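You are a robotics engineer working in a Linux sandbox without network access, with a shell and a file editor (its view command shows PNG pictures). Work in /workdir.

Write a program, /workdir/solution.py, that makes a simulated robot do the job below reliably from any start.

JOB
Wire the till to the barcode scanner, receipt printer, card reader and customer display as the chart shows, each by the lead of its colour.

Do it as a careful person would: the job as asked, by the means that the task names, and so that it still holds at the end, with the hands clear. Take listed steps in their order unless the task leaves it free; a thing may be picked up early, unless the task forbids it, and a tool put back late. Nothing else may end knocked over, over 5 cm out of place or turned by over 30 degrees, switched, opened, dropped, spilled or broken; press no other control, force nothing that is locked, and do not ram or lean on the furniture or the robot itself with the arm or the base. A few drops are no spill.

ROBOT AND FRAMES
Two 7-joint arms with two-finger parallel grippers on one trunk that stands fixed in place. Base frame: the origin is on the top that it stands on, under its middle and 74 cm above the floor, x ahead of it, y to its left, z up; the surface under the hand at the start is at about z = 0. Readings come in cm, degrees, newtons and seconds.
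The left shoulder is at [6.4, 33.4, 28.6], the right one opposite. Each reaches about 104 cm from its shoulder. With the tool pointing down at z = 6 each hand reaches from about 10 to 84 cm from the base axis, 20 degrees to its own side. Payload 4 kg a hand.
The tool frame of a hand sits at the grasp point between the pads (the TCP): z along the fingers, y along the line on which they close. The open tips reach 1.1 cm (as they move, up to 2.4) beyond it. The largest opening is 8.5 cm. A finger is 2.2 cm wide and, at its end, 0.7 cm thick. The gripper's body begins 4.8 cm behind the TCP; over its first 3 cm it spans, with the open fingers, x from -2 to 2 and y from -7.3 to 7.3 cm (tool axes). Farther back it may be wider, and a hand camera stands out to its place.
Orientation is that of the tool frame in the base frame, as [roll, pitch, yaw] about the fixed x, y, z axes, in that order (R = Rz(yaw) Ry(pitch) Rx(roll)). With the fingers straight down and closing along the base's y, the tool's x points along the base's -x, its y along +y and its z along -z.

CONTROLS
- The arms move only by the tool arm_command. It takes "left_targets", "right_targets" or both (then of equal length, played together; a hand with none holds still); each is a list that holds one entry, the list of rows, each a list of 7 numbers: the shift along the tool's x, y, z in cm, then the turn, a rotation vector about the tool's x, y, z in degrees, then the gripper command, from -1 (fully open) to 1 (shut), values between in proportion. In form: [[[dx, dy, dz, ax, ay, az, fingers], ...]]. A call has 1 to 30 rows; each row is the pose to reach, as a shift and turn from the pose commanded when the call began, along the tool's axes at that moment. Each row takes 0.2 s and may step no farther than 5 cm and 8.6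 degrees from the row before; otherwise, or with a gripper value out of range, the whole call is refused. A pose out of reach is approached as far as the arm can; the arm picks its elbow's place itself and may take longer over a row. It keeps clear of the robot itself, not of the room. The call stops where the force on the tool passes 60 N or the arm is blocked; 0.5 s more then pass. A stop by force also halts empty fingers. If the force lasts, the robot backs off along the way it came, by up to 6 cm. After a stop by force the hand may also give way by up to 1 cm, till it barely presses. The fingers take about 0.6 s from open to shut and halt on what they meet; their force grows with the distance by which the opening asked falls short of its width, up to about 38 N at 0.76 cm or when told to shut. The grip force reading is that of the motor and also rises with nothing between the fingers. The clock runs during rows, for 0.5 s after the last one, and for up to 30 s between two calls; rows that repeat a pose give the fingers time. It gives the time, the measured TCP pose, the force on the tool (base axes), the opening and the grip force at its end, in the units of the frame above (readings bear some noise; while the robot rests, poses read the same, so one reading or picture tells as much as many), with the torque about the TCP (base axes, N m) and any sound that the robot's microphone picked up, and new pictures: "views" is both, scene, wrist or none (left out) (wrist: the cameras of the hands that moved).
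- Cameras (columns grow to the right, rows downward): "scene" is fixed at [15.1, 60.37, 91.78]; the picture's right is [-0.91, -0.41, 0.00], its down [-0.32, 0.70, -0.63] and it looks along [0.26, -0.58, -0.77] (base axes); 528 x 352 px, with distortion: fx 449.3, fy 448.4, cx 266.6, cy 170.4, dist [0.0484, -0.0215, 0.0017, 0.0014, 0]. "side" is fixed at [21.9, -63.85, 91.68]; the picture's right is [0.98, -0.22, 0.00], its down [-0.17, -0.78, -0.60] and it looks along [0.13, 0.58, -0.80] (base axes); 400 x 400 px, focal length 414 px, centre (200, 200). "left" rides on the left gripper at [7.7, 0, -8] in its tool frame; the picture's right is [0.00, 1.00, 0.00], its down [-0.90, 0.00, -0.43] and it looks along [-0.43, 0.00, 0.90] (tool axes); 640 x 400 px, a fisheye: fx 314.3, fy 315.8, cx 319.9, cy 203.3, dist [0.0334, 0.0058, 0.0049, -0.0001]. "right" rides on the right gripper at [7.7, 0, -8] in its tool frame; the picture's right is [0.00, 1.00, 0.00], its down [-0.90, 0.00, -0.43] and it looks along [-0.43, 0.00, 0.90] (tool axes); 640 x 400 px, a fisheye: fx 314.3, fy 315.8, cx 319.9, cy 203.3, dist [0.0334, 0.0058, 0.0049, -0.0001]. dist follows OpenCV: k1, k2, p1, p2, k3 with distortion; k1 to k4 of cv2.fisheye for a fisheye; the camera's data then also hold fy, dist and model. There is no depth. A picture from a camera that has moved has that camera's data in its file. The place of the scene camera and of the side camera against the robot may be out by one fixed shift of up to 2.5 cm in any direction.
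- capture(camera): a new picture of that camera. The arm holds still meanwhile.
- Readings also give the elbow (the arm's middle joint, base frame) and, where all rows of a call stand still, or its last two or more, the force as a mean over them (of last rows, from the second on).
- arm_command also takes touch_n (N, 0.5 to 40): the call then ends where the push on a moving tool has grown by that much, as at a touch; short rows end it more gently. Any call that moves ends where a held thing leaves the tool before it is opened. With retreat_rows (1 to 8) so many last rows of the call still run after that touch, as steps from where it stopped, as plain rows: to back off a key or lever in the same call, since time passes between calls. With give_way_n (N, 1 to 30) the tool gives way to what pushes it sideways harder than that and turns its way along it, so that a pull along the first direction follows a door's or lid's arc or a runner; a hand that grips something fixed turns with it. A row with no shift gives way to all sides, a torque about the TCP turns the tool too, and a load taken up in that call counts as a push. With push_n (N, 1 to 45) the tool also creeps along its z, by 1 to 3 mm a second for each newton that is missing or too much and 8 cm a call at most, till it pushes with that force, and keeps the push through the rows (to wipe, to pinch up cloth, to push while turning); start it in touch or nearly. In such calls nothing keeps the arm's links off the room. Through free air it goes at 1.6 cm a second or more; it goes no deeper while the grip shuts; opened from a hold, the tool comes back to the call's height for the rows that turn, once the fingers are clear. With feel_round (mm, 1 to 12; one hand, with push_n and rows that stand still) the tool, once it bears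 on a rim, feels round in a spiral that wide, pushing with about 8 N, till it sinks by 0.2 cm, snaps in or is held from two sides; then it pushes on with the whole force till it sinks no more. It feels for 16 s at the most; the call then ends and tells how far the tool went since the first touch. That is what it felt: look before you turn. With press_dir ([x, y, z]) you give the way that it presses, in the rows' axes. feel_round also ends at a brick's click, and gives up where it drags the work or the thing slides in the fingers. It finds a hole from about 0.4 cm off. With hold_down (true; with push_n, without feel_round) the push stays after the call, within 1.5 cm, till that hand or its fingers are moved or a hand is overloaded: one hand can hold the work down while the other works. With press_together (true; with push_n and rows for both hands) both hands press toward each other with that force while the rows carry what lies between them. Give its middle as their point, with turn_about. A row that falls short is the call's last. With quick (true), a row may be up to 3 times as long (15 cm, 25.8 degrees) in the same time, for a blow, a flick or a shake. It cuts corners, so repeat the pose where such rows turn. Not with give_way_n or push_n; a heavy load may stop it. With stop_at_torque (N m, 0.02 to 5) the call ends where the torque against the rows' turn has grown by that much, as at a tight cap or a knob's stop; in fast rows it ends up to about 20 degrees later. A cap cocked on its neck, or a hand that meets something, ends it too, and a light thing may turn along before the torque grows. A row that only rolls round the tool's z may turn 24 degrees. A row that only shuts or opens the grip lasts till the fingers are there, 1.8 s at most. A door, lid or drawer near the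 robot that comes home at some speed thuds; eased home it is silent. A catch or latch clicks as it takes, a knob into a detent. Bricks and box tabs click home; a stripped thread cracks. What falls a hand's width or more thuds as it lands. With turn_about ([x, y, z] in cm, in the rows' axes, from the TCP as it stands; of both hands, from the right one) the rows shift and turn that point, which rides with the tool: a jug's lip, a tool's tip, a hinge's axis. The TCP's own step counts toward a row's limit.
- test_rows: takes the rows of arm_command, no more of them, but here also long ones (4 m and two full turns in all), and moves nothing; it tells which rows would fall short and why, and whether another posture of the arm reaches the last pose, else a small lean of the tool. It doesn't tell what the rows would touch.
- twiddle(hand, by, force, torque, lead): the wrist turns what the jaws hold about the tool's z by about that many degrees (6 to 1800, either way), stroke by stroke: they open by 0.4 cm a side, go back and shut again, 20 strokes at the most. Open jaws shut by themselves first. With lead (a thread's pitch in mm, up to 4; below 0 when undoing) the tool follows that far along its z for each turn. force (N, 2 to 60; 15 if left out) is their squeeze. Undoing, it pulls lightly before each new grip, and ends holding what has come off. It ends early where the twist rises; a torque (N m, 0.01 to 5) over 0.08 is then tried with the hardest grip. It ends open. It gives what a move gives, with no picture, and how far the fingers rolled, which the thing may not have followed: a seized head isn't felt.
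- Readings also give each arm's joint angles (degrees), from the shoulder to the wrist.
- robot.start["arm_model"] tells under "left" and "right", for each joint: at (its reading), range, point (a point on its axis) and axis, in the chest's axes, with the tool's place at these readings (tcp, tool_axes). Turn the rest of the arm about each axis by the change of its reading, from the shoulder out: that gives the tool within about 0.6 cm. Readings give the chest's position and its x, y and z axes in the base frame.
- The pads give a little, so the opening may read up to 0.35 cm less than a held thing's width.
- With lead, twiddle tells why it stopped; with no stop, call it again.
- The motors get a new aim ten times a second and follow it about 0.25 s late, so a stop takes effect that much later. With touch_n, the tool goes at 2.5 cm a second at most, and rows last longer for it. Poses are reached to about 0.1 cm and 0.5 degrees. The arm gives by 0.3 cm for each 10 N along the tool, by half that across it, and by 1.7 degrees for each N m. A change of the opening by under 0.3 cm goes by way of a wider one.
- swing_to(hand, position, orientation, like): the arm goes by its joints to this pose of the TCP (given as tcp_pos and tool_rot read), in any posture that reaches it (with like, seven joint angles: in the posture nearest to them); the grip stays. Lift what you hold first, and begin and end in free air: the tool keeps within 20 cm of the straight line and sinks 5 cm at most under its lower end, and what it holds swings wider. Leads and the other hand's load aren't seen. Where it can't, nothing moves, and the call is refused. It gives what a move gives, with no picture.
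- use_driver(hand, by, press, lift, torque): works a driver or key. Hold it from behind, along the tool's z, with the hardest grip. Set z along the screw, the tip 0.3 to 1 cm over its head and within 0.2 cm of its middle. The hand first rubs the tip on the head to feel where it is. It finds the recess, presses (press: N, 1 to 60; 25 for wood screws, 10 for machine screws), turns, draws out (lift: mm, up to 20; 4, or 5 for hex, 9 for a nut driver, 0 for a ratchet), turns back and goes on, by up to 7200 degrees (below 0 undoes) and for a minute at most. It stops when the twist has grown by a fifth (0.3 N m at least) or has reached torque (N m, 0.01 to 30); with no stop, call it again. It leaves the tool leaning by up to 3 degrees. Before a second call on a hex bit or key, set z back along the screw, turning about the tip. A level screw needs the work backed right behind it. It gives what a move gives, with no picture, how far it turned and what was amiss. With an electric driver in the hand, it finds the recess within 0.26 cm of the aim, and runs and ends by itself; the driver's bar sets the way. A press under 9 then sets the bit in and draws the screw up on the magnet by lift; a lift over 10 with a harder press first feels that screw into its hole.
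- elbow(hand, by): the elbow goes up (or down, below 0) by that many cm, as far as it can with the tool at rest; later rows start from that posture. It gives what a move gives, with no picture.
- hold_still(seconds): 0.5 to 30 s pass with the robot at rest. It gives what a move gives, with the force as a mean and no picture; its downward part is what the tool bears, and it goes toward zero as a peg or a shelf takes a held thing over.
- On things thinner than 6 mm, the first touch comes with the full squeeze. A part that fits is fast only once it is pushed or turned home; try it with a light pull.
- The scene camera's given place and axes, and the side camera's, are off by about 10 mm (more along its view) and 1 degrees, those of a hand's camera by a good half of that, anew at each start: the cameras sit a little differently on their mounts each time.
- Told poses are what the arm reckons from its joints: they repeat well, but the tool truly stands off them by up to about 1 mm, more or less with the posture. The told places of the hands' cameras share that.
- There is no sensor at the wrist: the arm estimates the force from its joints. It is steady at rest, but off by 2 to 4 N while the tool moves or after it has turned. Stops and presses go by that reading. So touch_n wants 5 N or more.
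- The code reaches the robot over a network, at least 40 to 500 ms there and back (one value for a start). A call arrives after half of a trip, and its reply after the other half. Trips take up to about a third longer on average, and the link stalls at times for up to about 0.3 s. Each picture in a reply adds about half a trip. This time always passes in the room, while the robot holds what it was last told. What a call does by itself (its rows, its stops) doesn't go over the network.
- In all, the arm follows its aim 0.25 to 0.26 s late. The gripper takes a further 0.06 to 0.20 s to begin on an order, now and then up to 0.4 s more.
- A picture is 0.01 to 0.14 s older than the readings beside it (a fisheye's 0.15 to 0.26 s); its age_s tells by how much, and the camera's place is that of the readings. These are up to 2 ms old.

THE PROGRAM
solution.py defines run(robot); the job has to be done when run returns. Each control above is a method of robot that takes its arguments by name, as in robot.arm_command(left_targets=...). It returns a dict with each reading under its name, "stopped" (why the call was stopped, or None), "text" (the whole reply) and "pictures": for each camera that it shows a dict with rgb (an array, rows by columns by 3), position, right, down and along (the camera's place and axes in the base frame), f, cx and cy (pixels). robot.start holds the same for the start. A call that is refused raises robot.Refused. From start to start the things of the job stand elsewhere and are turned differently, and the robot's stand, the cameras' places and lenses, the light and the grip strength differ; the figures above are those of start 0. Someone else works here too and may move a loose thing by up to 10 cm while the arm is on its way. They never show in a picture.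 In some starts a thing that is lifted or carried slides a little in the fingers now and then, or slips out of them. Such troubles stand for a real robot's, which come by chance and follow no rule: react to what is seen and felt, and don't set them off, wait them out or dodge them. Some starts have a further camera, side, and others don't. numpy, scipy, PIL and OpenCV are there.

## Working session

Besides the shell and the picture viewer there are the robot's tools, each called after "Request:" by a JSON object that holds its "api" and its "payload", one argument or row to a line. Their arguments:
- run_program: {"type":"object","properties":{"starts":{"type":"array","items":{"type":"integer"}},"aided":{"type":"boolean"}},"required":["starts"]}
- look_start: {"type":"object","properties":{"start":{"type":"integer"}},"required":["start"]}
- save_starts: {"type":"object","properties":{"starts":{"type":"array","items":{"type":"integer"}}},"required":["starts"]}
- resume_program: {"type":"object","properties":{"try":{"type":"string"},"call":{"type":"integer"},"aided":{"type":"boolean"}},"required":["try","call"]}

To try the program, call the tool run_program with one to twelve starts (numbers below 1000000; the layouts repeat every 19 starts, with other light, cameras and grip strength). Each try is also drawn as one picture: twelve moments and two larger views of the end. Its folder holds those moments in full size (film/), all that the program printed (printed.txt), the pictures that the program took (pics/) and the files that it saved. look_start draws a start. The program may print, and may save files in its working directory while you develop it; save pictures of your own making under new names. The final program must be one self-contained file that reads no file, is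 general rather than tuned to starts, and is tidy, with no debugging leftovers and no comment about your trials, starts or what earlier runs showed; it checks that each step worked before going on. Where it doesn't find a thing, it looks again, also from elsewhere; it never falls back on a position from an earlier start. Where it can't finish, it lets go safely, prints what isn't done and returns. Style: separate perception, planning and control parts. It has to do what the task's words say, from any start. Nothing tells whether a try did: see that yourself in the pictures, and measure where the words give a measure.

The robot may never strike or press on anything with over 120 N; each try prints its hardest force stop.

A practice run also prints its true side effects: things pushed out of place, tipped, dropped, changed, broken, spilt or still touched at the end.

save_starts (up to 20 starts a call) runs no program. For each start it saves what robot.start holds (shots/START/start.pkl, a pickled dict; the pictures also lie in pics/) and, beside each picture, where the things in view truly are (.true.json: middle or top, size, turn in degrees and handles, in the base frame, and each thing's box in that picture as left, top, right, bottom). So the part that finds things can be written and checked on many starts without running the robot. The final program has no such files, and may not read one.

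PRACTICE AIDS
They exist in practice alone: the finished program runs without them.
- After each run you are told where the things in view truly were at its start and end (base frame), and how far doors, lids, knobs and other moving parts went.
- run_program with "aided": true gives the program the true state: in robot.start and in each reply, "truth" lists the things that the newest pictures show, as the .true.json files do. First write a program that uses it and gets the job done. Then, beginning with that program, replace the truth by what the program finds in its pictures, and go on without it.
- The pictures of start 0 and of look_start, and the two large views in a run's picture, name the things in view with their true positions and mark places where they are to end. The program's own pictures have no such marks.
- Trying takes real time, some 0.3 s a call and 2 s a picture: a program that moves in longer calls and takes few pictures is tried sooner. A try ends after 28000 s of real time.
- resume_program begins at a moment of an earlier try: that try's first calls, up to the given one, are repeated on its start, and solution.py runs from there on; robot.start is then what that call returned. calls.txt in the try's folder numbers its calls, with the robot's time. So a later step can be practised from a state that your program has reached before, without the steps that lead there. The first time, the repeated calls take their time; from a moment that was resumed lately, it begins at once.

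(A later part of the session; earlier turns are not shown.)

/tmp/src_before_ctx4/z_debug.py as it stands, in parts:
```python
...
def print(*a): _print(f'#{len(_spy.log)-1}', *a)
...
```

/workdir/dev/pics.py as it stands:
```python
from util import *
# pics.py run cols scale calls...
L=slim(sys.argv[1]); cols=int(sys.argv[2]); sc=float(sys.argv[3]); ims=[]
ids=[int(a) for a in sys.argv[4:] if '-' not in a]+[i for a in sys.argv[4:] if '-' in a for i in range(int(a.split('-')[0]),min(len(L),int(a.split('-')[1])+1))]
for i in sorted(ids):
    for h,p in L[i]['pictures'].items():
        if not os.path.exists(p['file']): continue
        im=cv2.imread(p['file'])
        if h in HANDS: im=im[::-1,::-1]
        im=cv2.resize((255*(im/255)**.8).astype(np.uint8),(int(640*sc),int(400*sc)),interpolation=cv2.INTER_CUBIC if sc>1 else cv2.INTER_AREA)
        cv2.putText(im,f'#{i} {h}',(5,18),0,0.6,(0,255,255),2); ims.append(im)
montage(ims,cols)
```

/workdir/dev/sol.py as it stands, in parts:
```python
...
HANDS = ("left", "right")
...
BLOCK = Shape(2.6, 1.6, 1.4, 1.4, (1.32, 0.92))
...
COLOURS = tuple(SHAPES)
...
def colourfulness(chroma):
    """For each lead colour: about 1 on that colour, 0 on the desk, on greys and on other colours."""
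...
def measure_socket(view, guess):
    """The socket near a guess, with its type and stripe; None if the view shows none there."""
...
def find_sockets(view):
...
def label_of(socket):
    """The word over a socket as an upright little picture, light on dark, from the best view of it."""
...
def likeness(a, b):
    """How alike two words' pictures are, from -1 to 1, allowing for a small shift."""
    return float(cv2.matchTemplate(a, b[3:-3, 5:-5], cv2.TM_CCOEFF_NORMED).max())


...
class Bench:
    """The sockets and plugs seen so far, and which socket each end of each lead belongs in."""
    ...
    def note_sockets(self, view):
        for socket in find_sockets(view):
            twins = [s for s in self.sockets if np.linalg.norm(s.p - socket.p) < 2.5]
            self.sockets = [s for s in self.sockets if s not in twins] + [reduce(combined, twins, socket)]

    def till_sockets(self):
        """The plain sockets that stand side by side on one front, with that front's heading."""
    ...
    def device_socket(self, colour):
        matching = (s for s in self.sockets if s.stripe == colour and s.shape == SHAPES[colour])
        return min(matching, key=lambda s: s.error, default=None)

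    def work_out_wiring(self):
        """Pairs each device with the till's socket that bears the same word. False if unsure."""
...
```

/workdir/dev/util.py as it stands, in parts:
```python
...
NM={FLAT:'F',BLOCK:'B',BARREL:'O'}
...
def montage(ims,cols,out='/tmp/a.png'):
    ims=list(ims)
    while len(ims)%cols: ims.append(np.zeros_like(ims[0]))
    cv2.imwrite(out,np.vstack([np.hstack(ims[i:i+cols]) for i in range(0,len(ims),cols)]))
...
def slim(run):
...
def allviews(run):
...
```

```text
#541 search {'blue'} [ 31. -17.  24.]
#541 ('blue', 'device') [21.4 17.7  0.7] 108 0.67 ('right', 6.6)
#550   stale []
#558 search {'blue'} [31.  5. 24.]
#561 search {'blue'} [31. 27. 24.]
#565 search {'blue'} [ 31. -17.  24.]
#565 ('blue', 'device') [22.  16.2  0.7] -55 0.73 ('right', 8.0)
#574   stale []
#582 search {'blue'} [31.  5. 24.]
#585 search {'blue'} [31. 27. 24.]
#588 search {'blue'} [ 31. -17.  24.]
#593 search {'blue'} [17. 15. 24.]
#596 search {'blue'} [17. -5. 24.]
#596 ('blue', 'device') [21.9 16.9  0.7] -48 0.72 ('right', 7.0)
#604   stale []
#613 search {'blue'} [31.  5. 24.]
#616 search {'blue'} [31. 27. 24.]
#619 search {'blue'} [ 31. -17.  24.]
#619 ('blue', 'device') [21.  17.5  0.7] 108 0.66 ('right', 5.9)
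#624   stale []
#633 search {'blue'} [31.  5. 24.]
#636 search {'blue'} [31. 27. 24.]
#640 search {'blue'} [ 31. -17.  24.]
#640 ('blue', 'device') [21.4 17.5  0.7] 108 0.7 ('right', 6.6)
#649   stale []
#658 search {'blue'} [31.  5. 24.]
#661 search {'blue'} [31. 27. 24.]
#665 search {'blue'} [ 31. -17.  24.]
#665 ('blue', 'device') [22.  16.4  0.7] -51 0.74 ('right', 7.9)
#674   stale []
#682 search {'blue'} [31.  5. 24.]
#685 search {'blue'} [31. 27. 24.]
#688 search {'blue'} [ 31. -17.  24.]
#693 search {'blue'} [17. 15. 24.]
#696 search {'blue'} [17. -5. 24.]
#696 ('blue', 'device') [21.9 16.9  0.7] -49 0.7 ('right', 7.0)
#704   stale []
#713 search {'blue'} [31.  5. 24.]
#716 search {'blue'} [31. 27. 24.]
#719 search {'blue'} [ 31. -17.  24.]
#724 search {'blue'} [17. 15. 24.]
#727 search {'blue'} [17. -5. 24.]
#727 ('blue', 'device') [21.5 17.4  0.7] 113 0.69 ('right', 7.2)
#736   stale []
#744 search {'blue'} [31.  5. 24.]
#747 search {'blue'} [31. 27. 24.]
#751 search {'blue'} [ 31. -17.  24.]
#751 ('blue', 'device') [22.  16.5  0.7] -50 0.74 ('right', 7.9)
#760   stale []
#768 search {'blue'} [31.  5. 24.]
#771 search {'blue'} [31. 27. 24.]
#774 search {'blue'} [ 31. -17.  24.]
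#779 search {'blue'} [17. 15. 24.]
#782 search {'blue'} [17. -5. 24.]
#782 ('blue', 'device') [21.5 17.4  0.7] 107 0.71 ('right', 7.1)
#791   stale []
#791 Not done: the blue lead isn't seen to be home in the device
wall 2557 cpu 285 sim 1915.9 calls 792 pics 160

start 28: the program ran to its end; ended at 457 s after 209 calls; force stops 0; side effects: none; picture: runs/009_start28/film.png
truly, at the start (base frame, cm): red lead middle [31.0, -24.5, 0.3]; red plug middle [24.5, -9.0, 0.6], turned 31.0 degrees; red plug middle [20.4, -11.4, 0.6], turned 31.0 degrees; yellow lead middle [35.9, -17.0, 0.4]; yellow plug middle [33.9, 0.0, 0.6], turned 29.0 degrees; yellow plug middle [29.7, -2.3, 0.6], turned 29.0 degrees; blue lead middle [24.6, 26.8, 0.3]; blue plug middle [26.6, 9.9, 0.7], turned 179.0 degrees; blue plug middle [21.8, 10.0, 0.7], turned 179.0 degrees; green lead middle [33.7, 29.1, 0.3]; green plug middle [34.9, 12.3, 0.6], turned 176.0 degrees; green plug middle [30.1, 12.6, 0.6], turned 176.0 degrees; card reader middle [49.5, -21.0, 4.0], turned -90.0 degrees; customer display middle [49.5, -34.5, 7.3], turned -90.0 degrees; receipt printer middle [47.3, 22.6, 4.7], turned -94.0 degrees; till middle [49.5, 0.0, 9.7], turned -90.0 degrees
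truly, at the end (base frame, cm): red lead middle [28.5, 16.1, 1.1]; red plug middle [41.6, -3.0, 2.8], turned -90.0 degrees; red plug middle [41.6, 36.0, 2.8], turned -90.0 degrees; yellow lead middle [24.5, 14.1, 0.8]; yellow plug middle [41.6, 8.6, 2.8], turned -89.0 degrees; yellow plug middle [39.4, 23.1, 2.8], turned -93.0 degrees; blue lead middle [26.1, -8.7, 0.9]; blue plug middle [41.8, 2.9, 2.8], turned -90.0 degrees; blue plug middle [41.8, -21.0, 2.8], turned -90.0 degrees; green lead middle [27.9, -21.6, 1.1]; green plug middle [41.6, -34.5, 2.8], turned -91.0 degrees; green plug middle [41.7, -8.8, 2.8], turned -89.0 degrees; receipt printer middle [47.3, 22.6, 4.7], turned -94.0 degrees; barcode scanner middle [49.6, 36.0, 6.6], turned -90.0 degrees; till middle [49.6, 0.0, 9.7], turned -90.0 degrees; customer display middle [49.6, -34.5, 7.3], turned -90.0 degrees
heck ('green', 'device') -0.03
#107 ('yellow', 'till') [34.   0.   0.6] 118 0.88 ('left', 5.0)
#112   lie [-0.06  0.    0.15 -0.23 -1.73  0.04] 0.94 0.94 [0.03 0.02 0.   0.   0.   0.43]
#115   grip [-0.3  0.   0. ] 3.3 0.0 width 1.72
#119   sight True [42.83  8.63  2.8 ] -0.0 [42.83  8.6   2.81] -0.0
#122   slip [-0.19  0.87] 1.72
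#122   line up [ 0.04  0.05 -0.    0.    0.    0.  ]
      #125 arm_command snap None
#125   push {'push_n': 20.0} [-0.14 -0.02  0.07  0.1   1.   -0.29] [-20.3, 0.7, 8.6] snap
#129   check ('yellow', 'till') 0.13
#129 ('yellow', 'device') [28.5 -1.7  0.6] 91 0.91 ('left', 4.9)
#133   lie [ 0.01 -0.01 -0.03 -1.3  -1.83 -0.15] 0.94 0.94 [-0.01  0.01  0.    0.    0.   -0.06]
#136   grip [-0.4 -0.   0. ] 3.3 0.07 width 1.68
#140   sight True [40.64 22.95  2.8 ] -3.4 [40.65 22.96  2.8 ] -3.5
#143   slip [-0.1  -1.02] 1.72
#143   line up [ 0.04  0.1  -0.    0.    0.    0.  ]
      #146 arm_command snap None
#146   push {'push_n': 20.0} [-0.12  0.03  0.06  0.    1.4  -0.02] [-20.3, -3.2, 10.0] snap
#150   check ('yellow', 'device') -0.01
#150 ('red', 'till') [24.3 -9.1  0.6] 121 0.92 ('left', 5.1)
#156   lie [-0.04 -0.01  0.09 -2.32 -2.98 -0.28] 0.95 0.95 [0.02 0.01 0.   0.   0.   0.41]
#159   grip [-0.4  0.   0. ] 3.3 0.0 width 1.72
#163   sight True [42.83 -2.99  2.81] -0.0 [42.87 -3.    2.8 ] -0.0
#166   slip [-0.06 -1.69] 1.72
#166   line up [ 0.03  0.06 -0.    0.    0.    0.  ]
      #169 arm_command snap None
#169   push {'push_n': 20.0} [-0.05 -0.02  0.06  0.7   1.4  -0.2 ] [-21.2, 1.8, 8.5] snap
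#173   check ('red', 'till') 0.01
#173 ('red', 'device') [ 20.  -11.3   0.5] 118 0.93 ('left', 8.0)
#177   lie [-0.02 -0.01  0.04 -1.49 -2.2  -0.16] 0.94 0.94 [ 0.01  0.02  0.    0.    0.   -0.24]
#180   grip [-0.1  0.   0. ] 2.45 0.14 width 1.72
#186   sight True [42.82 35.84  2.79] -0.1 [42.81 35.86  2.8 ] -0.1
#189   slip [-0.17 -1.04] 1.72
#189   line up [ 0.07  0.12 -0.    0.    0.    0.  ]
      #192 arm_command snap None
#192   push {'push_n': 20.0} [-0.08  0.    0.07 -0.    1.5   0.27] [-19.5, -1.1, 5.5] snap
#196   check ('red', 'device') -0.08
#198   check ('blue', 'device') -0.07
#198   check ('green', 'device') 0.02
#201   check ('green', 'till') -0.19
#201   check ('yellow', 'till') -0.05
#201   check ('blue', 'till') -0.17
#203   check ('red', 'till') -0.11
#209   check ('red', 'device') -0.01
#209   check ('yellow', 'device') 0.01
#209 All four leads are plugged in at both ends.
wall 725 cpu 57 sim 456.5 calls 210 pics 53

start 29: the program ran to its end; ended at 596 s after 251 calls; force stops 0; side effects: none; picture: runs/009_start29/film.png
truly, at the start (base frame, cm): red lead middle [28.7, -6.5, 0.3]; red plug middle [32.7, 10.1, 0.6], turned 20.0 degrees; red plug middle [28.2, 8.4, 0.6], turned 20.0 degrees; yellow lead middle [36.3, -20.1, 0.3]; yellow plug middle [36.2, -2.9, 0.6], turned 23.0 degrees; yellow plug middle [31.7, -4.8, 0.6], turned 23.0 degrees; blue lead middle [22.6, 35.3, 0.3]; blue plug middle [25.1, 18.4, 0.7], turned -180.0 degrees; blue plug middle [20.3, 18.4, 0.7], turned -180.0 degrees; green lead middle [32.8, 36.0, 0.3]; green plug middle [35.3, 19.4, 0.6], turned -180.0 degrees; green plug middle [30.4, 19.3, 0.6], turned -180.0 degrees; card reader middle [49.5, -11.0, 4.0], turned -90.0 degrees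; receipt printer middle [46.9, 32.4, 4.7], turned -82.0 degrees; till middle [49.5, 10.0, 9.7], turned -90.0 degrees; barcode scanner middle [46.2, 46.2, 6.6], turned -92.0 degrees
truly, at the end (base frame, cm): red lead middle [31.0, 26.0, 1.1]; red plug middle [39.6, 46.3, 2.8], turned -91.0 degrees; red plug middle [41.6, 7.1, 2.8], turned -90.0 degrees; yellow lead middle [24.6, 20.7, 0.9]; yellow plug middle [41.6, 18.7, 2.8], turned -90.0 degrees; yellow plug middle [39.0, 31.3, 2.8], turned -82.0 degrees; blue lead middle [26.1, 0.7, 1.0]; blue plug middle [41.8, 12.9, 2.7], turned -90.0 degrees; blue plug middle [41.8, -11.0, 2.8], turned -90.0 degrees; green lead middle [31.1, -3.8, 1.2]; green plug middle [41.6, 1.3, 2.8], turned -90.0 degrees; green plug middle [41.5, -24.5, 2.8], turned -88.0 degrees; receipt printer middle [46.9, 32.4, 4.7], turned -82.0 degrees; barcode scanner middle [47.6, 46.1, 6.6], turned -91.0 degrees; till middle [49.5, 10.0, 9.7], turned -90.0 degrees; wiring chart middle [69.8, 38.2, 13.3], turned -87.0 degrees
ose is now the measured one
#152 ('green', 'till') [35.3 19.5  0.6] -90 0.93 ('right', 2.2)
#156   lie [-0.09  0.    0.15  0.   -1.6   0.  ] 0.93 0.94 [0.08 0.02 0.   0.   0.   0.04]
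#159   grip [-0.7  0.   0. ] 2.8 0.1 width 1.22
#163   sight True [42.93  1.36  2.8 ] 0.1 [42.99  1.26  2.81] 0.1
#166   slip [-0.13 -2.66] 1.22
#166   line up [-0.    0.01 -0.    0.    0.   -0.  ]
      #169 arm_command snap None
#169   push {'push_n': 20.0} [-0.23  0.    0.01 -0.2   1.6   0.14] [-19.1, -0.4, 6.9] snap
#173   check ('green', 'till') -0.07
#173 ('green', 'device') [29.8 18.4  0.6] -51 0.91 ('right', 4.4)
#177   lie [ 0.01 -0.   -0.03  0.    0.31 -0.02] 0.92 0.92 [-0.01  0.02  0.    0.    0.    0.62]
#180   grip [-1.3  0.   0. ] 1.95 1.66 width 1.22
#185   sight True [ 40.92 -24.43   2.79] 1.8 [ 40.95 -24.44   2.79] 1.6
#188   slip [-0.08 -2.51] 1.22
#188   line up [ 0.01  0.05 -0.    0.    0.   -0.  ]
      #191 arm_command snap None
#191   push {'push_n': 20.0} [ 1.7  -0.13 -0.09 -0.3   0.9  -0.18] [-9.9, 1.2, 2.0] snap
#195   check ('green', 'device') -0.22
#195 ('blue', 'device') [20.8 20.9  0.7] -88 0.95 ('right', 5.5)
#200   lie [-0.01  0.    0.02  0.1   2.31  0.  ] 0.97 0.97 [0.01 0.   0.   0.   0.   0.04]
#203   grip [-0.4  0.   0. ] 3.2 0.0 width 1.6
#207   sight True [ 42.92 -11.06   2.8 ] 0.4 [ 42.95 -11.06   2.8 ] 0.1
#210   slip [-0.21  0.04] 1.6
#210   line up [-0.01  0.03 -0.    0.    0.   -0.  ]
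      #213 arm_command snap None
#213   push {'push_n': 20.0} [-0.09  0.04  0.04 -0.1   1.3   0.36] [-19.4, -2.7, 6.7] snap
#217   check ('blue', 'device') -0.22
#217 ('blue', 'till') [25.8 17.1  0.7] -128 0.95 ('right', 4.5)
#222   lie [-0.   -0.01  0.   -1.2  -1.54 -0.23] 0.96 0.96 [ 0.    0.    0.    0.    0.   -0.22]
#225   grip [-1.3  0.   0. ] 2.35 0.36 width 1.6
#229   sight True [42.93 12.97  2.79] 0.1 [42.99 12.88  2.8 ] 0.1
#232   slip [-0.32  0.69] 1.6
#232   line up [-0.05 -0.01 -0.    0.    0.    0.  ]
      #235 arm_command snap None
#235   push {'push_n': 20.0} [-0.2   0.08  0.08 -0.5   1.4   0.14] [-19.7, -3.5, 7.9] snap
#239   check ('blue', 'till') -0.03
#242   check ('blue', 'device') -0.21
#242   check ('green', 'device') -0.22
#244   check ('green', 'till') -0.03
#244   check ('yellow', 'till') 0.05
#244   check ('blue', 'till') 0.02
#246   check ('red', 'till') -0.04
#251   check ('yellow', 'device') 0.09
#251   check ('red', 'device') 0.25
#251 All four leads are plugged in at both ends.
wall 942 cpu 82 sim 596.0 calls 252 pics 58

start 30: the program ran to its end; ended at 125 s after 44 calls; force stops 0; side effects: none; picture: runs/009_start30/film.png
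truly, at the start (base frame, cm): red lead middle [26.0, -18.5, 0.3]; red plug middle [28.7, -1.9, 0.6], turned -1.0 degrees; red plug middle [23.9, -1.8, 0.6], turned -1.0 degrees; yellow lead middle [36.6, -5.1, 0.3]; yellow plug middle [37.9, 12.0, 0.6], turned 16.0 degrees; yellow plug middle [33.3, 10.7, 0.6], turned 16.0 degrees; blue lead middle [29.6, 43.3, 0.5]; blue plug middle [27.3, 26.4, 0.7], turned 169.0 degrees; blue plug middle [22.1, 28.0, 0.7], turned 163.0 degrees; green lead middle [29.9, 40.3, 0.3]; green plug middle [38.8, 26.0, 0.6], turned -162.0 degrees; green plug middle [34.3, 24.1, 0.6], turned -159.0 degrees; receipt printer middle [49.5, 32.5, 4.7], turned -90.0 degrees; barcode scanner middle [47.0, 47.4, 6.6], turned -85.0 degrees; card reader middle [46.1, -11.2, 4.0], turned -88.0 degrees; till middle [49.5, 10.0, 9.7], turned -90.0 degrees
truly, at the end (base frame, cm): red lead middle [26.0, -18.5, 0.3]; red plug middle [28.7, -1.9, 0.6], turned -1.0 degrees; red plug middle [23.9, -1.8, 0.6], turned -1.0 degrees; yellow lead middle [36.6, -5.1, 0.3]; yellow plug middle [37.9, 12.0, 0.6], turned 16.0 degrees; yellow plug middle [33.3, 10.7, 0.6], turned 16.0 degrees; blue lead middle [29.6, 43.3, 0.5]; blue plug middle [27.3, 26.4, 0.7], turned 169.0 degrees; blue plug middle [22.1, 28.0, 0.7], turned 163.0 degrees; green lead middle [29.9, 40.3, 0.3]; green plug middle [38.8, 26.0, 0.6], turned -162.0 degrees; green plug middle [34.3, 24.1, 0.6], turned -159.0 degrees; card reader middle [46.1, -11.2, 4.0], turned -88.0 degrees; till middle [49.5, 10.0, 9.7], turned -90.0 degrees; customer display middle [46.5, -24.6, 7.3], turned -95.0 degrees; receipt printer middle [49.5, 32.5, 4.7], turned -90.0 degrees
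#9 row view [34. 59. 18.] 8 True
#12 row view [ 32. -35.  18.] 8 True
#14 row view [31. 40. 18.] 8 True
#16 row view [ 34. -18.  18.] 8 True
#18 row view [34. 24. 18.] 8 True
#21 row view [34. -4. 18.] 8 True
#23 row view [34. 10. 18.] 8 True
#27 row view [ 34. -50.  18.] 8 True
#29 row view [34. 72. 18.] 8 True
#31 row view [34. 54. 18.] 8 True
#33 row view [ 34. -34.  18.] 8 True
#35 row view [34. 26. 18.] 8 True
#37 row view [34. 40. 18.] 8 True
#39 row view [ 34. -20.  18.] 8 True
#41 row view [34. -6. 18.] 8 True
#44 row view [34. 86. 18.] 8 True
#44 Not done: the sockets and their labels weren't all found
wall 180 cpu 33 sim 124.5 calls 45 pics 22
```

```bash
cd /workdir; grep -H -E "SETBACK|stale|stopped|thud|pop|Trace|Error" runs/009_start{19,20,21,22,24,28,29}/printed.txt | cut -c1-260 | sed 's/runs.009_start//; s/.printed.txt//'; echo; grep -E "SETBACK|stopped|thud|pop" runs/009_start{23,26,27}/printed.txt | cut -c1-220 | sed 's/runs.009_start//; s/.printed.txt//' | grep -v "no way to get at the red" | head -40
```

```text
20:#150   SETBACK the grip on the blue plug is 0.52 cm wide
20:#154   stale [(array([26.5,  3.4,  0.7]), -75, 0.96)]
20:#229   SETBACK swing_to was refused: it found no way there; nothing moved
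21:#112   stale [(array([37.9, 15.8,  0.6]), 0, 0.94)]
22:#146   SETBACK there is no way to get at the blue plug
22:#189   SETBACK there is no way to get at the blue plug
22:#195   SETBACK there is no way to get at the blue plug
22:#199   SETBACK there is no way to get at the blue plug
22:#203   SETBACK there is no way to get at the blue plug
22:      #216 arm_command None stopped in row 9 (left hand): the force on the tool changed by as much as was asked; the commanded pose now lies on the row's line, as far along as the tool got
22:#216   SETBACK the left fingers came down on something
22:#270   stale [(array([31.3, 25.2,  0.7]), 66, 0.97)]
24:      #124 arm_command None stopped in row 8 (right hand): the held thing left the tool; the commanded pose is now the measured one
24:#127   SETBACK the green plug didn't go home in the device
24:      #143 arm_command None stopped in row 9 (right hand): the force on the tool changed by as much as was asked; the commanded pose now lies on the row's line, as far along as the tool got
24:#143   SETBACK the right fingers came down on something
24:      #151 arm_command None stopped in row 7 (left hand): the force on the tool changed by as much as was asked; the commanded pose now lies on the row's line, as far along as the tool got
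24:#157   stale [(array([ 37.9, -19.7,   0.6]), -32, 0.94)]
24:      #162 arm_command None stopped in row 9 (left hand): the force on the tool changed by as much as was asked; the commanded pose now lies on the row's line, as far along as the tool got
24:#305   SETBACK swing_to was refused: it found no way there; nothing moved
29:      #92 arm_command None stopped in row 9 (left hand): the force on the tool changed by as much as was asked; the commanded pose now lies on the row's line, as far along as the tool got
29:#96   stale [(array([21.7, 14.6,  0.6]), 115, 0.87)]
29:      #150 swing_to None stopped (right hand): the held thing left the tool; the commanded pose is now the measured one
29:#150   SETBACK the right arm was stopped: stopped (right hand): the held thing left the tool; the commanded pose is now the measured one

23:      #36 arm_command None stopped in row 9 (left hand): the force on the tool changed by as much as was asked; the commanded pose now lies on the row's line, as far along as the tool got
26:#31   SETBACK the red plug has slipped in the fingers
26:      #36 arm_command None stopped in row 5 (left hand): the force on the tool changed by as much as was asked; the commanded pose now lies on the row's line, as far along as the tool got
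26:      #76 arm_command None stopped in row 6 (left hand): the force on the tool changed by as much as was asked; the commanded pose now lies on the row's line, as far along as the tool got
26:#220   SETBACK the green plug has slipped in the fingers
26:      #227 arm_command thud None
26:      #307 arm_command None stopped in row 8 (right hand): it sank and bears again, or is held from two sides; the commanded pose is now the measured one
26:#309   SETBACK the blue plug didn't go home in the till
26:      #314 arm_command None stopped in row 6 (right hand): the force on the tool changed by as much as was asked; the commanded pose now lies on the row's line, as far along as the tool got
26:#323   SETBACK the grip on the blue plug is 2.09 cm wide
26:#332   SETBACK the grip on the blue plug is 2.12 cm wide
26:#353   SETBACK the grip on the blue plug is 2.12 cm wide
26:#362   SETBACK the grip on the blue plug is 2.12 cm wide
26:#383   SETBACK the grip on the blue plug is 2.12 cm wide
26:#392   SETBACK the grip on the blue plug is 2.12 cm wide
26:#413   SETBACK the grip on the blue plug is 2.09 cm wide
26:#422   SETBACK the grip on the blue plug is 2.12 cm wide
26:#443   SETBACK the grip on the blue plug is 2.12 cm wide
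26:#452   SETBACK the grip on the blue plug is 2.12 cm wide
27:      #87 arm_command None stopped in row 8 (right hand): the force on the tool changed by as much as was asked; the commanded pose now lies on the row's line, as far along as the tool got
```

```bash
cd /workdir; cat > dev/tsurvey.py <<'E'
from util import *
L,V=allviews(sys.argv[1]); b=Bench(); ims=[]
for i,v in V.items():
    if 0<i<=int(sys.argv[2]):
        b.note_sockets(v); print(i,b.work_out_wiring())
for s in b.sockets: print(s.p.round(2),round(s.heading,1),NM[s.shape],s.stripe,round(s.error,3),len(s.views))
till,dev=b.till_sockets(),[b.device_socket(c) for c in COLOURS]
print(len(till),[d is not None for d in dev])
for t in till: print(t.p.round(1),[d and round(likeness(label_of(t),label_of(d)),2) for d in dev])
montage([cv2.resize(np.clip(128+400*label_of(s),0,255).astype(np.uint8),None,fx=3,fy=3) for s in till+[d for d in dev if d]],4)
E
python dev/tsurvey.py 9s30 20; cat runs/009_start25/calls.txt | cut -c1-250
```

```text
3 False
5 False
9 False
12 False
14 False
16 False
18 False
[ 39.91 -23.9    2.79] -5.1 O green 0.063 3
[42.86 32.54  2.8 ] -0.2 F yellow 0.06 4
[42.85 18.78  2.82] 0.3 F None 0.067 6
[42.89  7.19  2.8 ] 0.0 F None 0.069 5
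[42.88 12.98  2.79] 0.1 B None 0.07 5
[42.87  1.42  2.81] 0.2 O None 0.07 6
[40.39 46.81  2.81] 6.0 F red 0.066 4
[ 39.47 -11.36   2.8 ] 1.8 B None 0.071 5
4 [True, True, False, True]
[42.9 18.8  2.8] [0.72, 0.81, None, 0.41]
[42.9  7.2  2.8] [0.92, 0.65, None, 0.48]
[42.9 13.   2.8] [0.61, 0.48, None, 0.32]
[42.9  1.4  2.8] [0.7, 0.56, None, 0.84]
1 2.0 s swing_to
2 3.7 s swing_to
3 4.7 s arm_command
4 12.2 s swing_to
5 27.3 s swing_to
6 28.3 s arm_command
7 33.0 s arm_command
```

```bash
cd /workdir; cat > dev/tstripe.py <<'E'
from util import *
import sol
rec=[]
orig=sol.stripe_colour
def spy(view,colours):
    logs = np.log(np.maximum(colours[3], 0.0) + 8.0); ch=logs[[0, 2]] - logs[1] - view.camera.desk
    st=colourfulness(ch); n=max(st,key=st.get)
    spy.last=(colours[0].round(),colours[1].round(),colours[3].round(),ch.round(2),n,round(float(st[n]),2),round(float(np.linalg.norm(colours[3] / colours[3].sum() - colours[0] / colours[0].sum())),3))
    return orig(view,colours)
sol.stripe_colour=spy
for run in sys.argv[1:]:
    L,V=allviews(run)
    for i,v in V.items():
        if 0<i<=20:
            for s in find_sockets(v):
                s2=measure_socket(v,s)
                if s2 and s2.shape==BLOCK: print(run,i,s2.p.round(0)[:2],s2.stripe,round(s2.error,2),*spy.last)
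E
python dev/tstripe.py 9s30 9s19 9s20 9s21 9s22 9s23 9s24 9s26 9s27 9s28 9s29 | cut -c1-200
```

```text
9s30 3 [ 39. -11.] None 0.09 [62. 51. 39.] [145. 132. 118.] [63. 62. 76.] [-0.2   0.46] red 0.0 0.161
9s30 3 [43. 13.] None 0.11 [69. 56. 45.] [146. 135. 122.] [56. 45. 35.] [-0.01  0.06] red 0.0 0.013
9s30 5 [43. 13.] None 0.09 [44. 36. 30.] [119. 111. 101.] [34. 27. 21.] [-0.02  0.08] red 0.0 0.024
9s30 5 [ 40. -11.] None 0.11 [74. 61. 40.] [125. 113. 100.] [71. 64. 63.] [-0.11  0.26] red 0.0 0.113
9s30 12 [ 39. -11.] None 0.08 [63. 51. 39.] [137. 122. 109.] [68. 68. 81.] [-0.2   0.44] red 0.0 0.155
9s30 14 [43. 13.] None 0.09 [49. 40. 30.] [119. 112. 101.] [39. 32. 26.] [-0.04  0.09] red 0.0 0.011
9s30 16 [ 39. -11.] None 0.07 [61. 50. 39.] [146. 133. 120.] [70. 72. 89.] [-0.23  0.47] blue 0.02 0.165
9s30 16 [43. 13.] None 0.09 [67. 54. 43.] [149. 137. 123.] [61. 49. 39.] [-0.01  0.08] red 0.0 0.005
9s30 18 [43. 13.] None 0.07 [46. 38. 32.] [121. 113. 103.] [40. 33. 28.] [-0.05  0.13] red 0.0 0.001
9s30 18 [ 40. -11.] None 0.13 [83. 67. 46.] [133. 119. 100.] [83. 74. 70.] [-0.1   0.22] red 0.0 0.094
9s19 3 [43. -7.] None 0.11 [46. 36. 32.] [103.  96.  96.] [36. 28. 24.] [-0.02  0.13] red 0.0 0.005
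9s19 5 [43. -7.] None 0.1 [62. 49. 39.] [138. 123. 114.] [48. 35. 26.] [0.01 0.08] red 0.0 0.035
9s19 5 [ 40. -31.] blue 0.1 [62. 48. 37.] [152. 136. 122.] [54. 57. 86.] [-0.31  0.69] blue 0.68 0.238
9s19 10 [ 40. -31.] blue 0.07 [58. 45. 36.] [141. 126. 115.] [54. 57. 81.] [-0.29  0.64] blue 0.54 0.215
9s19 10 [43. -7.] None 0.1 [65. 50. 39.] [135. 120. 111.] [59. 45. 35.] [-0.02  0.11] red 0.0 0.004
9s20 3 [ 43. -11.] blue 0.09 [36. 28. 24.] [91. 82. 78.] [33. 36. 59.] [-0.31  0.71] blue 0.72 0.248
9s20 3 [43. 13.] None 0.11 [51. 40. 32.] [97. 87. 81.] [40. 30. 23.] [-0.01  0.07] red 0.0 0.025
9s20 7 [43. 13.] None 0.1 [34. 26. 21.] [90. 81. 76.] [26. 19. 15.] [-0.05  0.1 ] red 0.0 0.014
9s20 7 [ 43. -11.] None 0.11 [39. 29. 22.] [93. 81. 75.] [36. 33. 45.] [-0.19  0.56] blue 0.18 0.201
9s20 10 [43. 13.] None 0.08 [41. 30. 24.] [84. 75. 72.] [37. 26. 18.] [0.01 0.04] red 0.0 0.036
9s20 10 [ 43. -11.] None 0.08 [44. 32. 25.] [86. 75. 69.] [41. 36. 48.] [-0.16  0.53] blue 0.08 0.179
9s20 20 [43. 13.] None 0.08 [37. 27. 21.] [84. 75. 70.] [32. 24. 19.] [-0.03  0.11] red 0.0 0.002
9s20 20 [ 43. -11.] None 0.12 [53. 38. 29.] [93. 79. 71.] [49. 41. 47.] [-0.11  0.41] red 0.0 0.132
9s21 7 [30. -3.] blue 0.1 [32. 25. 19.] [104.  97.  89.] [28. 36. 61.] [-0.42  0.72] blue 0.92 0.306
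9s21 7 [46. 16.] None 0.11 [31. 26. 21.] [94. 89. 83.] [23. 18. 14.] [-0.05  0.08] red 0.0 0.031
9s21 11 [46. 16.] None 0.11 [36. 28. 21.] [91. 84. 77.] [32. 24. 18.] [-0.01  0.06] red 0.0 0.007
9s21 16 [46. 16.] None 0.09 [40. 35. 30.] [102.  99.  95.] [34. 28. 23.] [-0.05  0.09] red 0.0 0.02
9s22 3 [ 41. -11.] blue 0.1 [47. 37. 26.] [102.  90.  78.] [36. 35. 49.] [-0.22  0.55] blue 0.22 0.21
9s22 3 [43. 13.] None 0.12 [51. 42. 34.] [106.  96.  90.] [42. 32. 24.] [-0.01  0.06] red 0.0 0.04
9s22 5 [ 41. -11.] None 0.11 [41. 31. 22.] [95. 85. 75.] [39. 39. 49.] [-0.22  0.48] blue 0.02 0.198
9s22 5 [43. 13.] None 0.11 [35. 28. 24.] [100.  94.  90.] [27. 21. 16.] [-0.02  0.11] red 0.0 0.027
9s22 19 [ 41. -11.] None 0.09 [43. 33. 26.] [90. 80. 74.] [38. 37. 51.] [-0.2   0.55] blue 0.18 0.195
9s23 3 [43. -7.] None 0.1 [47. 37. 28.] [107.  99.  90.] [37. 29. 21.] [-0.02  0.09] red 0.0 0.011
9s23 6 [ 39. -31.] blue 0.1 [35. 28. 21.] [80. 74. 69.] [29. 30. 46.] [-0.24  0.65] blue 0.48 0.237
9s23 6 [43. -7.] None 0.11 [29. 23. 19.] [75. 72. 68.] [22. 17. 12.] [-0.01  0.1 ] red 0.0 0.034
9s23 11 [43. -7.] None 0.08 [57. 46. 34.] [102.  93.  83.] [51. 40. 27.] [-0.01  0.03] red 0.0 0.021
9s23 20 [43. -7.] None 0.08 [40. 32. 24.] [90. 84. 76.] [35. 27. 20.] [-0.03  0.09] red 0.0 0.011
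9s24 2 [ 40. -11.] None 0.1 [35. 30. 24.] [93. 90. 85.] [38. 42. 58.] [-0.24  0.52] blue 0.17 0.2
9s24 2 [43. 13.] None 0.12 [37. 32. 26.] [94. 91. 88.] [30. 25. 20.] [-0.03  0.06] red 0.0 0.014
9s24 5 [43. 13.] None 0.09 [39. 33. 28.] [111. 107. 100.] [31. 25. 21.] [-0.05  0.14] red 0.0 0.006
9s24 5 [ 40. -11.] None 0.11 [47. 37. 28.] [114. 106.  95.] [48. 48. 61.] [-0.21  0.47] red 0.0 0.183
9s24 8 [ 40. -11.] None 0.1 [43. 36. 26.] [91. 86. 80.] [47. 47. 56.] [-0.18  0.38] red 0.0 0.159
9s24 18 [43. 13.] None 0.07 [32. 29. 26.] [99. 99. 96.] [27. 25. 23.] [-0.09  0.17] red 0.0 0.004
9s26 3 [ 40. -10.] blue 0.1 [31. 26. 24.] [89. 85. 85.] [26. 34. 62.] [-0.39  0.72] blue 0.9 0.268
9s26 3 [43. 13.] None 0.12 [35. 29. 27.] [93. 90. 92.] [31. 26. 24.] [-0.05  0.15] red 0.0 0.002
9s26 6 [ 40. -10.] None 0.13 [62. 52. 47.] [108. 100.  99.] [53. 50. 67.] [-0.15  0.46] red 0.0 0.127
9s26 6 [43. 13.] None 0.09 [43. 37. 36.] [106. 103. 106.] [32. 27. 26.] [-0.07  0.18] red 0.0 0.002
9s26 9 [ 40. -10.] blue 0.11 [34. 28. 25.] [89. 84. 85.] [30. 35. 58.] [-0.3   0.65] blue 0.59 0.239
9s26 14 [43. 13.] None 0.09 [40. 34. 32.] [97. 93. 96.] [32. 27. 25.] [-0.06  0.14] red 0.0 0.01
9s26 19 [43. 13.] None 0.07 [38. 32. 32.] [ 99.  96. 100.] [33. 27. 25.] [-0.05  0.14] red 0.0 0.021
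9s27 3 [41.  8.] None 0.11 [40. 33. 25.] [87. 80. 74.] [31. 23. 17.] [0.   0.03] red 0.0 0.036
9s27 3 [ 40. -14.] blue 0.1 [37. 29. 20.] [87. 79. 69.] [31. 33. 48.] [-0.26  0.61] blue 0.42 0.259
9s27 5 [41.  8.] None 0.1 [45. 36. 28.] [114. 106.  98.] [37. 29. 22.] [-0.02  0.07] red 0.0 0.017
9s27 5 [ 40. -14.] None 0.11 [54. 42. 30.] [114. 103.  89.] [46. 45. 60.] [-0.2   0.53] blue 0.12 0.199
9s27 13 [41.  8.] None 0.09 [46. 37. 29.] [96. 90. 83.] [40. 31. 24.] [-0.01  0.07] red 0.0 0.012
9s28 2 [43.  3.] None 0.1 [34. 29. 25.] [92. 89. 87.] [28. 23. 21.] [-0.06  0.17] red 0.0 0.008
9s28 5 [ 43. -21.] blue 0.09 [33. 26. 22.] [96. 89. 86.] [27. 32. 58.] [-0.38  0.77] blue 0.99 0.279
9s28 5 [43.  3.] None 0.1 [40. 32. 27.] [94. 86. 81.] [31. 23. 18.] [-0.02  0.11] red 0.0 0.031
9s28 7 [ 43. -21.] blue 0.08 [38. 31. 26.] [95. 87. 84.] [33. 37. 61.] [-0.33  0.72] blue 0.78 0.242
9s28 14 [43.  3.] None 0.07 [36. 30. 27.] [98. 95. 93.] [31. 26. 22.] [-0.05  0.14] red 0.0 0.01
9s28 14 [ 43. -21.] blue 0.11 [52. 43. 34.] [110. 104.  99.] [45. 45. 65.] [-0.19  0.57] blue 0.22 0.196
9s29 2 [ 43. -11.] blue 0.1 [38. 31. 27.] [96. 88. 84.] [30. 34. 54.] [-0.35  0.69] blue 0.76 0.235
9s29 2 [43. 13.] None 0.12 [48. 38. 33.] [103.  95.  91.] [35. 27. 22.] [-0.06  0.14] red 0.0 0.016
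9s29 4 [43. 13.] None 0.09 [28. 23. 20.] [90. 86. 83.] [22. 17. 15.] [-0.06  0.17] red 0.0 0.008
9s29 4 [ 43. -11.] blue 0.11 [35. 28. 23.] [85. 79. 75.] [31. 34. 52.] [-0.27  0.63] blue 0.49 0.231
9s29 7 [ 43. -11.] blue 0.09 [33. 26. 22.] [86. 77. 73.] [26. 29. 47.] [-0.32  0.7 ] blue 0.73 0.246
9s29 13 [43. 13.] None 0.08 [34. 28. 25.] [103.  97.  95.] [32. 26. 24.] [-0.08  0.19] red 0.0 0.009
```

```bash
cd /workdir; python - <<'E'
import sys; sys.path[:0]=['dev']
from util import *
for run,ids in (('9s25',range(0,8)),('9s20',range(226,230)),('9s24',range(302,306))):
    L=slim(run)
    for i in ids:
        r=L[i]; n,kw=r['call']
        print(run,i,n,{k:(np.round(v,0).tolist() if isinstance(v,list) and n=='swing_to' else '') for k,v in kw.items()}, [ (r[h+'_tcp_pos'],np.round(r[h+'_joint angles']).tolist()) for h in HANDS])
E
grep -n -B3 -A3 "refused" runs/009_start2{0,4,5}/calls.txt | head
```

```text
9s25 0 start {} [([48.31, 46.62, 33.16], [18.0, 24.0, 55.0, 81.0, -19.0, 85.0, -144.0]), ([37.6, -1.43, 32.89], [44.0, 19.0, -1.0, 80.0, 0.0, 82.0, 135.0])]
9s25 1 swing_to {'hand': '', 'position': [34.0, -12.0, 28.0], 'orientation': [180.0, 4.0, 180.0], 'like': [40.0, 5.0, 0.0, 105.0, 3.0, 66.0, 139.0]} [([48.31, 46.61, 33.15], [18.0, 24.0, 55.0, 81.0, -19.0, 85.0, -144.0]), ([33.8, -11.73, 28.51], [39.0, 6.0, -0.0, 105.0, 3.0, 66.0, 140.0])]
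9s25 2 swing_to {'hand': '', 'position': [30.0, -22.0, 24.0], 'orientation': [180.0, 8.0, 180.0], 'like': [29.0, -6.0, 0.0, 126.0, 5.0, 53.0, 148.0]} [([48.31, 46.61, 33.15], [18.0, 24.0, 55.0, 81.0, -19.0, 85.0, -144.0]), ([29.97, -22.0, 24.04], [33.0, -6.0, 4.0, 126.0, 5.0, 53.0, 148.0])]
9s25 3 arm_command {'right_targets': '', 'views': ''} [([48.31, 46.63, 33.16], [18.0, 24.0, 55.0, 81.0, -19.0, 85.0, -144.0]), ([29.97, -21.98, 24.01], [33.0, -7.0, 4.0, 127.0, 5.0, 53.0, 148.0])]
9s25 4 swing_to {'hand': '', 'position': [42.0, 38.0, 30.0], 'orientation': [180.0, 3.0, 180.0], 'like': [47.0, 15.0, 70.0, 100.0, -16.0, 73.0, -153.0]} [([42.17, 38.39, 30.08], [49.0, 12.0, 71.0, 102.0, -13.0, 72.0, -155.0]), ([29.98, -21.98, 24.01], [33.0, -7.0, 4.0, 127.0, 5.0, 53.0, 148.0])]
9s25 5 swing_to {'hand': '', 'position': [30.0, 22.0, 24.0], 'orientation': [180.0, 8.0, 180.0], 'like': [94.0, -12.0, 54.0, 126.0, 18.0, 56.0, 130.0]} [([29.99, 22.02, 24.03], [92.0, -14.0, 53.0, 128.0, 20.0, 56.0, 130.0]), ([29.98, -21.98, 24.01], [33.0, -7.0, 4.0, 127.0, 5.0, 53.0, 148.0])]
9s25 6 arm_command {'left_targets': '', 'views': ''} [([30.0, 22.02, 24.03], [92.0, -14.0, 53.0, 128.0, 20.0, 56.0, 130.0]), ([29.98, -21.98, 24.01], [33.0, -7.0, 4.0, 127.0, 5.0, 53.0, 148.0])]
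9s25 7 arm_command {'left_targets': '', 'views': ''} [([33.96, 17.91, 34.02], [94.0, -10.0, 53.0, 106.0, 13.0, 74.0, 136.0]), ([29.99, -21.97, 24.01], [33.0, -7.0, 4.0, 127.0, 6.0, 53.0, 148.0])]
9s20 226 arm_command {'left_targets': '', 'views': ''} [([19.03, -2.39, 2.91], [77.0, 36.0, 10.0, 120.0, -13.0, 25.0, 22.0]), ([27.03, -45.01, 30.0], [12.0, -11.0, 34.0, 116.0, 7.0, 73.0, 110.0])]
9s20 227 arm_command {'left_targets': '', 'views': ''} [([19.03, -2.38, 4.06], [77.0, 35.0, 10.0, 120.0, -13.0, 26.0, 22.0]), ([27.03, -45.0, 30.0], [12.0, -11.0, 34.0, 116.0, 7.0, 73.0, 110.0])]
9s20 228 arm_command {'left_targets': '', 'views': ''} [([19.13, -2.38, 12.05], [79.0, 24.0, 13.0, 116.0, -8.0, 41.0, 18.0]), ([27.03, -45.0, 29.99], [12.0, -11.0, 34.0, 116.0, 7.0, 73.0, 110.0])]
9s20 229 swing_to {'hand': '', 'position': [26.0, 18.0, 15.0], 'orientation': [180.0, -0.0, -127.0], 'like': [80.0, 11.0, 51.0, 134.0, -13.0, 40.0, 108.0]} [([26.24, 18.4, 14.99], [74.0, 8.0, 44.0, 135.0, -9.0, 40.0, 104.0]), ([27.04, -45.0, 30.0], [12.0, -11.0, 34.0, 116.0, 7.0, 73.0, 110.0])]
9s24 302 arm_command {'left_targets': '', 'views': ''} [([23.1, 6.51, 2.56], [-113.0, -34.0, -160.0, 131.0, -35.0, 19.0, 84.0]), ([27.02, -45.0, 29.96], [-110.0, 33.0, -117.0, 114.0, -151.0, -83.0, -60.0])]
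9s24 303 arm_command {'left_targets': '', 'views': ''} [([22.49, 3.64, 3.67], [-106.0, -34.0, -156.0, 126.0, -33.0, 25.0, 78.0]), ([27.02, -45.0, 29.96], [-110.0, 33.0, -117.0, 114.0, -151.0, -83.0, -60.0])]
9s24 304 arm_command {'left_targets': '', 'views': ''} [([22.56, 3.66, 12.09], [-98.0, -23.0, -146.0, 122.0, -20.0, 41.0, 66.0]), ([27.02, -45.0, 29.96], [-110.0, 33.0, -117.0, 114.0, -151.0, -83.0, -60.0])]
9s24 305 swing_to {'hand': '', 'position': [28.0, 21.0, 15.0], 'orientation': [180.0, -0.0, -142.0], 'like': [-95.0, -13.0, -115.0, 134.0, -19.0, 42.0, 136.0]} [([27.61, 21.16, 15.03], [-100.0, -15.0, -114.0, 133.0, -19.0, 43.0, 141.0]), ([27.02, -45.0, 29.96], [-110.0, 33.0, -117.0, 114.0, -151.0, -83.0, -60.0])]
```

```bash
cd /workdir; awk -F'[# ]' '{print}' runs/009_start26/printed.txt | sed -n '/^#2[0-3][0-9]/p;/^ *#22[0-9]/p;/^#2[7-9][0-9]/p;/^#3[0-3][0-9]/p' | cut -c1-170; python dev/pics.py 9s26 3 0.9 270-322
```

```text
#201 ('green', 'device') [27.5  9.9  0.6] 112 0.72 ('left', 4.1)
#204   stale [(array([28.6,  7.3,  0.6]), -70, 0.88)]
#204 ('green', 'device') [28.6  7.3  0.6] -70 0.88 ('right', 5.9)
#210   lie [-0.04 -0.    0.09  0.    1.32  0.03] 0.88 0.88 [ 0.02 -0.    0.    0.    0.    0.25]
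#213   grip [-0.1 -0.  -0. ] 2.8 1.32 width 1.19
#217   sight True [ 41.16 -25.07   2.79] -0.5 [ 41.2  -25.06   2.79] -0.4
#220   slip [-0.6   3.89] 1.19
#220   slip [-0.6   3.89] 1.19
#220   SETBACK the green plug has slipped in the fingers
#220   SETBACK the green plug has slipped in the fingers
#222   put away [ 33.5 -24.9   0.6]
#222   put away [ 33.5 -24.9   0.6]
      #227 arm_command thud None
#227 ('green', 'device') [ 33.5 -24.9   0.6] 0 0.72 ('right', 3.1)
#227 ('green', 'device') [ 33.5 -24.9   0.6] 0 0.72 ('right', 3.1)
#229   stale [(array([ 34.2, -23.6,   0.6]), -69, 0.95)]
#229   stale [(array([ 34.2, -23.6,   0.6]), -69, 0.95)]
#229 ('green', 'device') [ 34.2 -23.6   0.6] -69 0.95 ('right', 3.6)
#229 ('green', 'device') [ 34.2 -23.6   0.6] -69 0.95 ('right', 3.6)
#233   lie [-0.05 -0.    0.12  0.    0.66  0.01] 0.96 0.96 [0.03 0.02 0.   0.   0.   0.21]
#236   grip [-0.4  0.   0. ] 2.8 0.0 width 1.16
#271   grip [-1.3  0.  -0. ] 2.35 1.15 width 1.59
#275   sight True [ 39.95 -10.28   2.8 ] 1.2 [ 39.99 -10.27   2.8 ] 1.2
#278   slip [-0.28  1.77] 1.59
#278   line up [ 0.11 -0.   -0.    0.    0.    0.  ]
#281   push {'push_n': 20.0} [ 1.59 -0.09 -0.05  0.1   0.6   0.16] [-6.5, 0.4, 1.6] 
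#282   push {'push_n': 20.0} [ 2.63 -0.1  -0.   -0.1   1.3   0.37] [-19.2, 2.1, 6.7] snap
#286   check ('blue', 'device') -0.04
#286 ('blue', 'till') [16.9 16.1  0.7] -143 0.95 ('right', 5.5)
#291   lie [-0.11  0.    0.29  0.46  2.57  0.11] 0.97 0.97 [ 0.06 -0.    0.    0.    0.    0.18]
#294   grip [-0.1 -0.  -0. ] 2.35 0.14 width 1.59
#298   sight True [42.88 12.84  2.8 ] -0.4 [42.87 12.82  2.81] -0.4
#301   slip [-0.37  4.07] 1.59
#301   line up [ 0.    0.01 -0.    0.    0.   -0.  ]
#304   push {'push_n': 20.0} [-0.6   0.03  0.01 -0.5   1.3   0.23] [-19.6, -4.6, 4.1] 
#305   push {'push_n': 20.0} [-0.54  0.04  0.03 -0.5   1.4   0.33] [-20.4, -5.1, 3.3] 
#306   push {'push_n': 20.0} [-0.52  0.04  0.03 -0.5   1.5   0.24] [-20.7, -5.9, 2.7] 
#307   push {'push_n': 24.0, 'feel_round': 4.0} [-0.41  0.07  0.09  0.2   1.   -0.07] [-1.3, -0.4, 1.3] 
#308   push {'push_n': 26.0} [-0.32  0.07  0.13 -0.41  2.5   0.44] [-25.2, -7.4, 9.0] 
#309   SETBACK the blue plug didn't go home in the till
#311   put away [35.5 11.   0.7]
#316 ('blue', 'till') [35.5 11.   0.7] 0 0.72 ('right', 0.7)
#320   lie [-0.16  0.02  0.37 18.39  0.55  0.83] 0.89 0.96 [ 0.11 -0.    0.    0.    0.   -0.09]
#323   grip [-0.4  0.  -0. ] 3.2 0.07 width 2.09
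#323   SETBACK the grip on the blue plug is 2.09 cm wide
#325 ('blue', 'till') [35.6 10.7  0.7] -6 0.93 ('right', 0.7)
#329   lie [-0.23  0.01  0.58  1.73 21.03 -0.03] 0.87 0.91 [ 0.12  0.    0.    0.    0.   -0.19]
#332   grip [-1.3  0.  -0. ] 3.2 0.05 width 2.12
#332   SETBACK the grip on the blue plug is 2.12 cm wide
#334 ('blue', 'till') [35.6 10.4  0.7] -8 0.91 ('right', 0.7)
#336   shift 0.13 [37.3 10.2  2.8] [35.8 13.9  2.8] right 0.9
```

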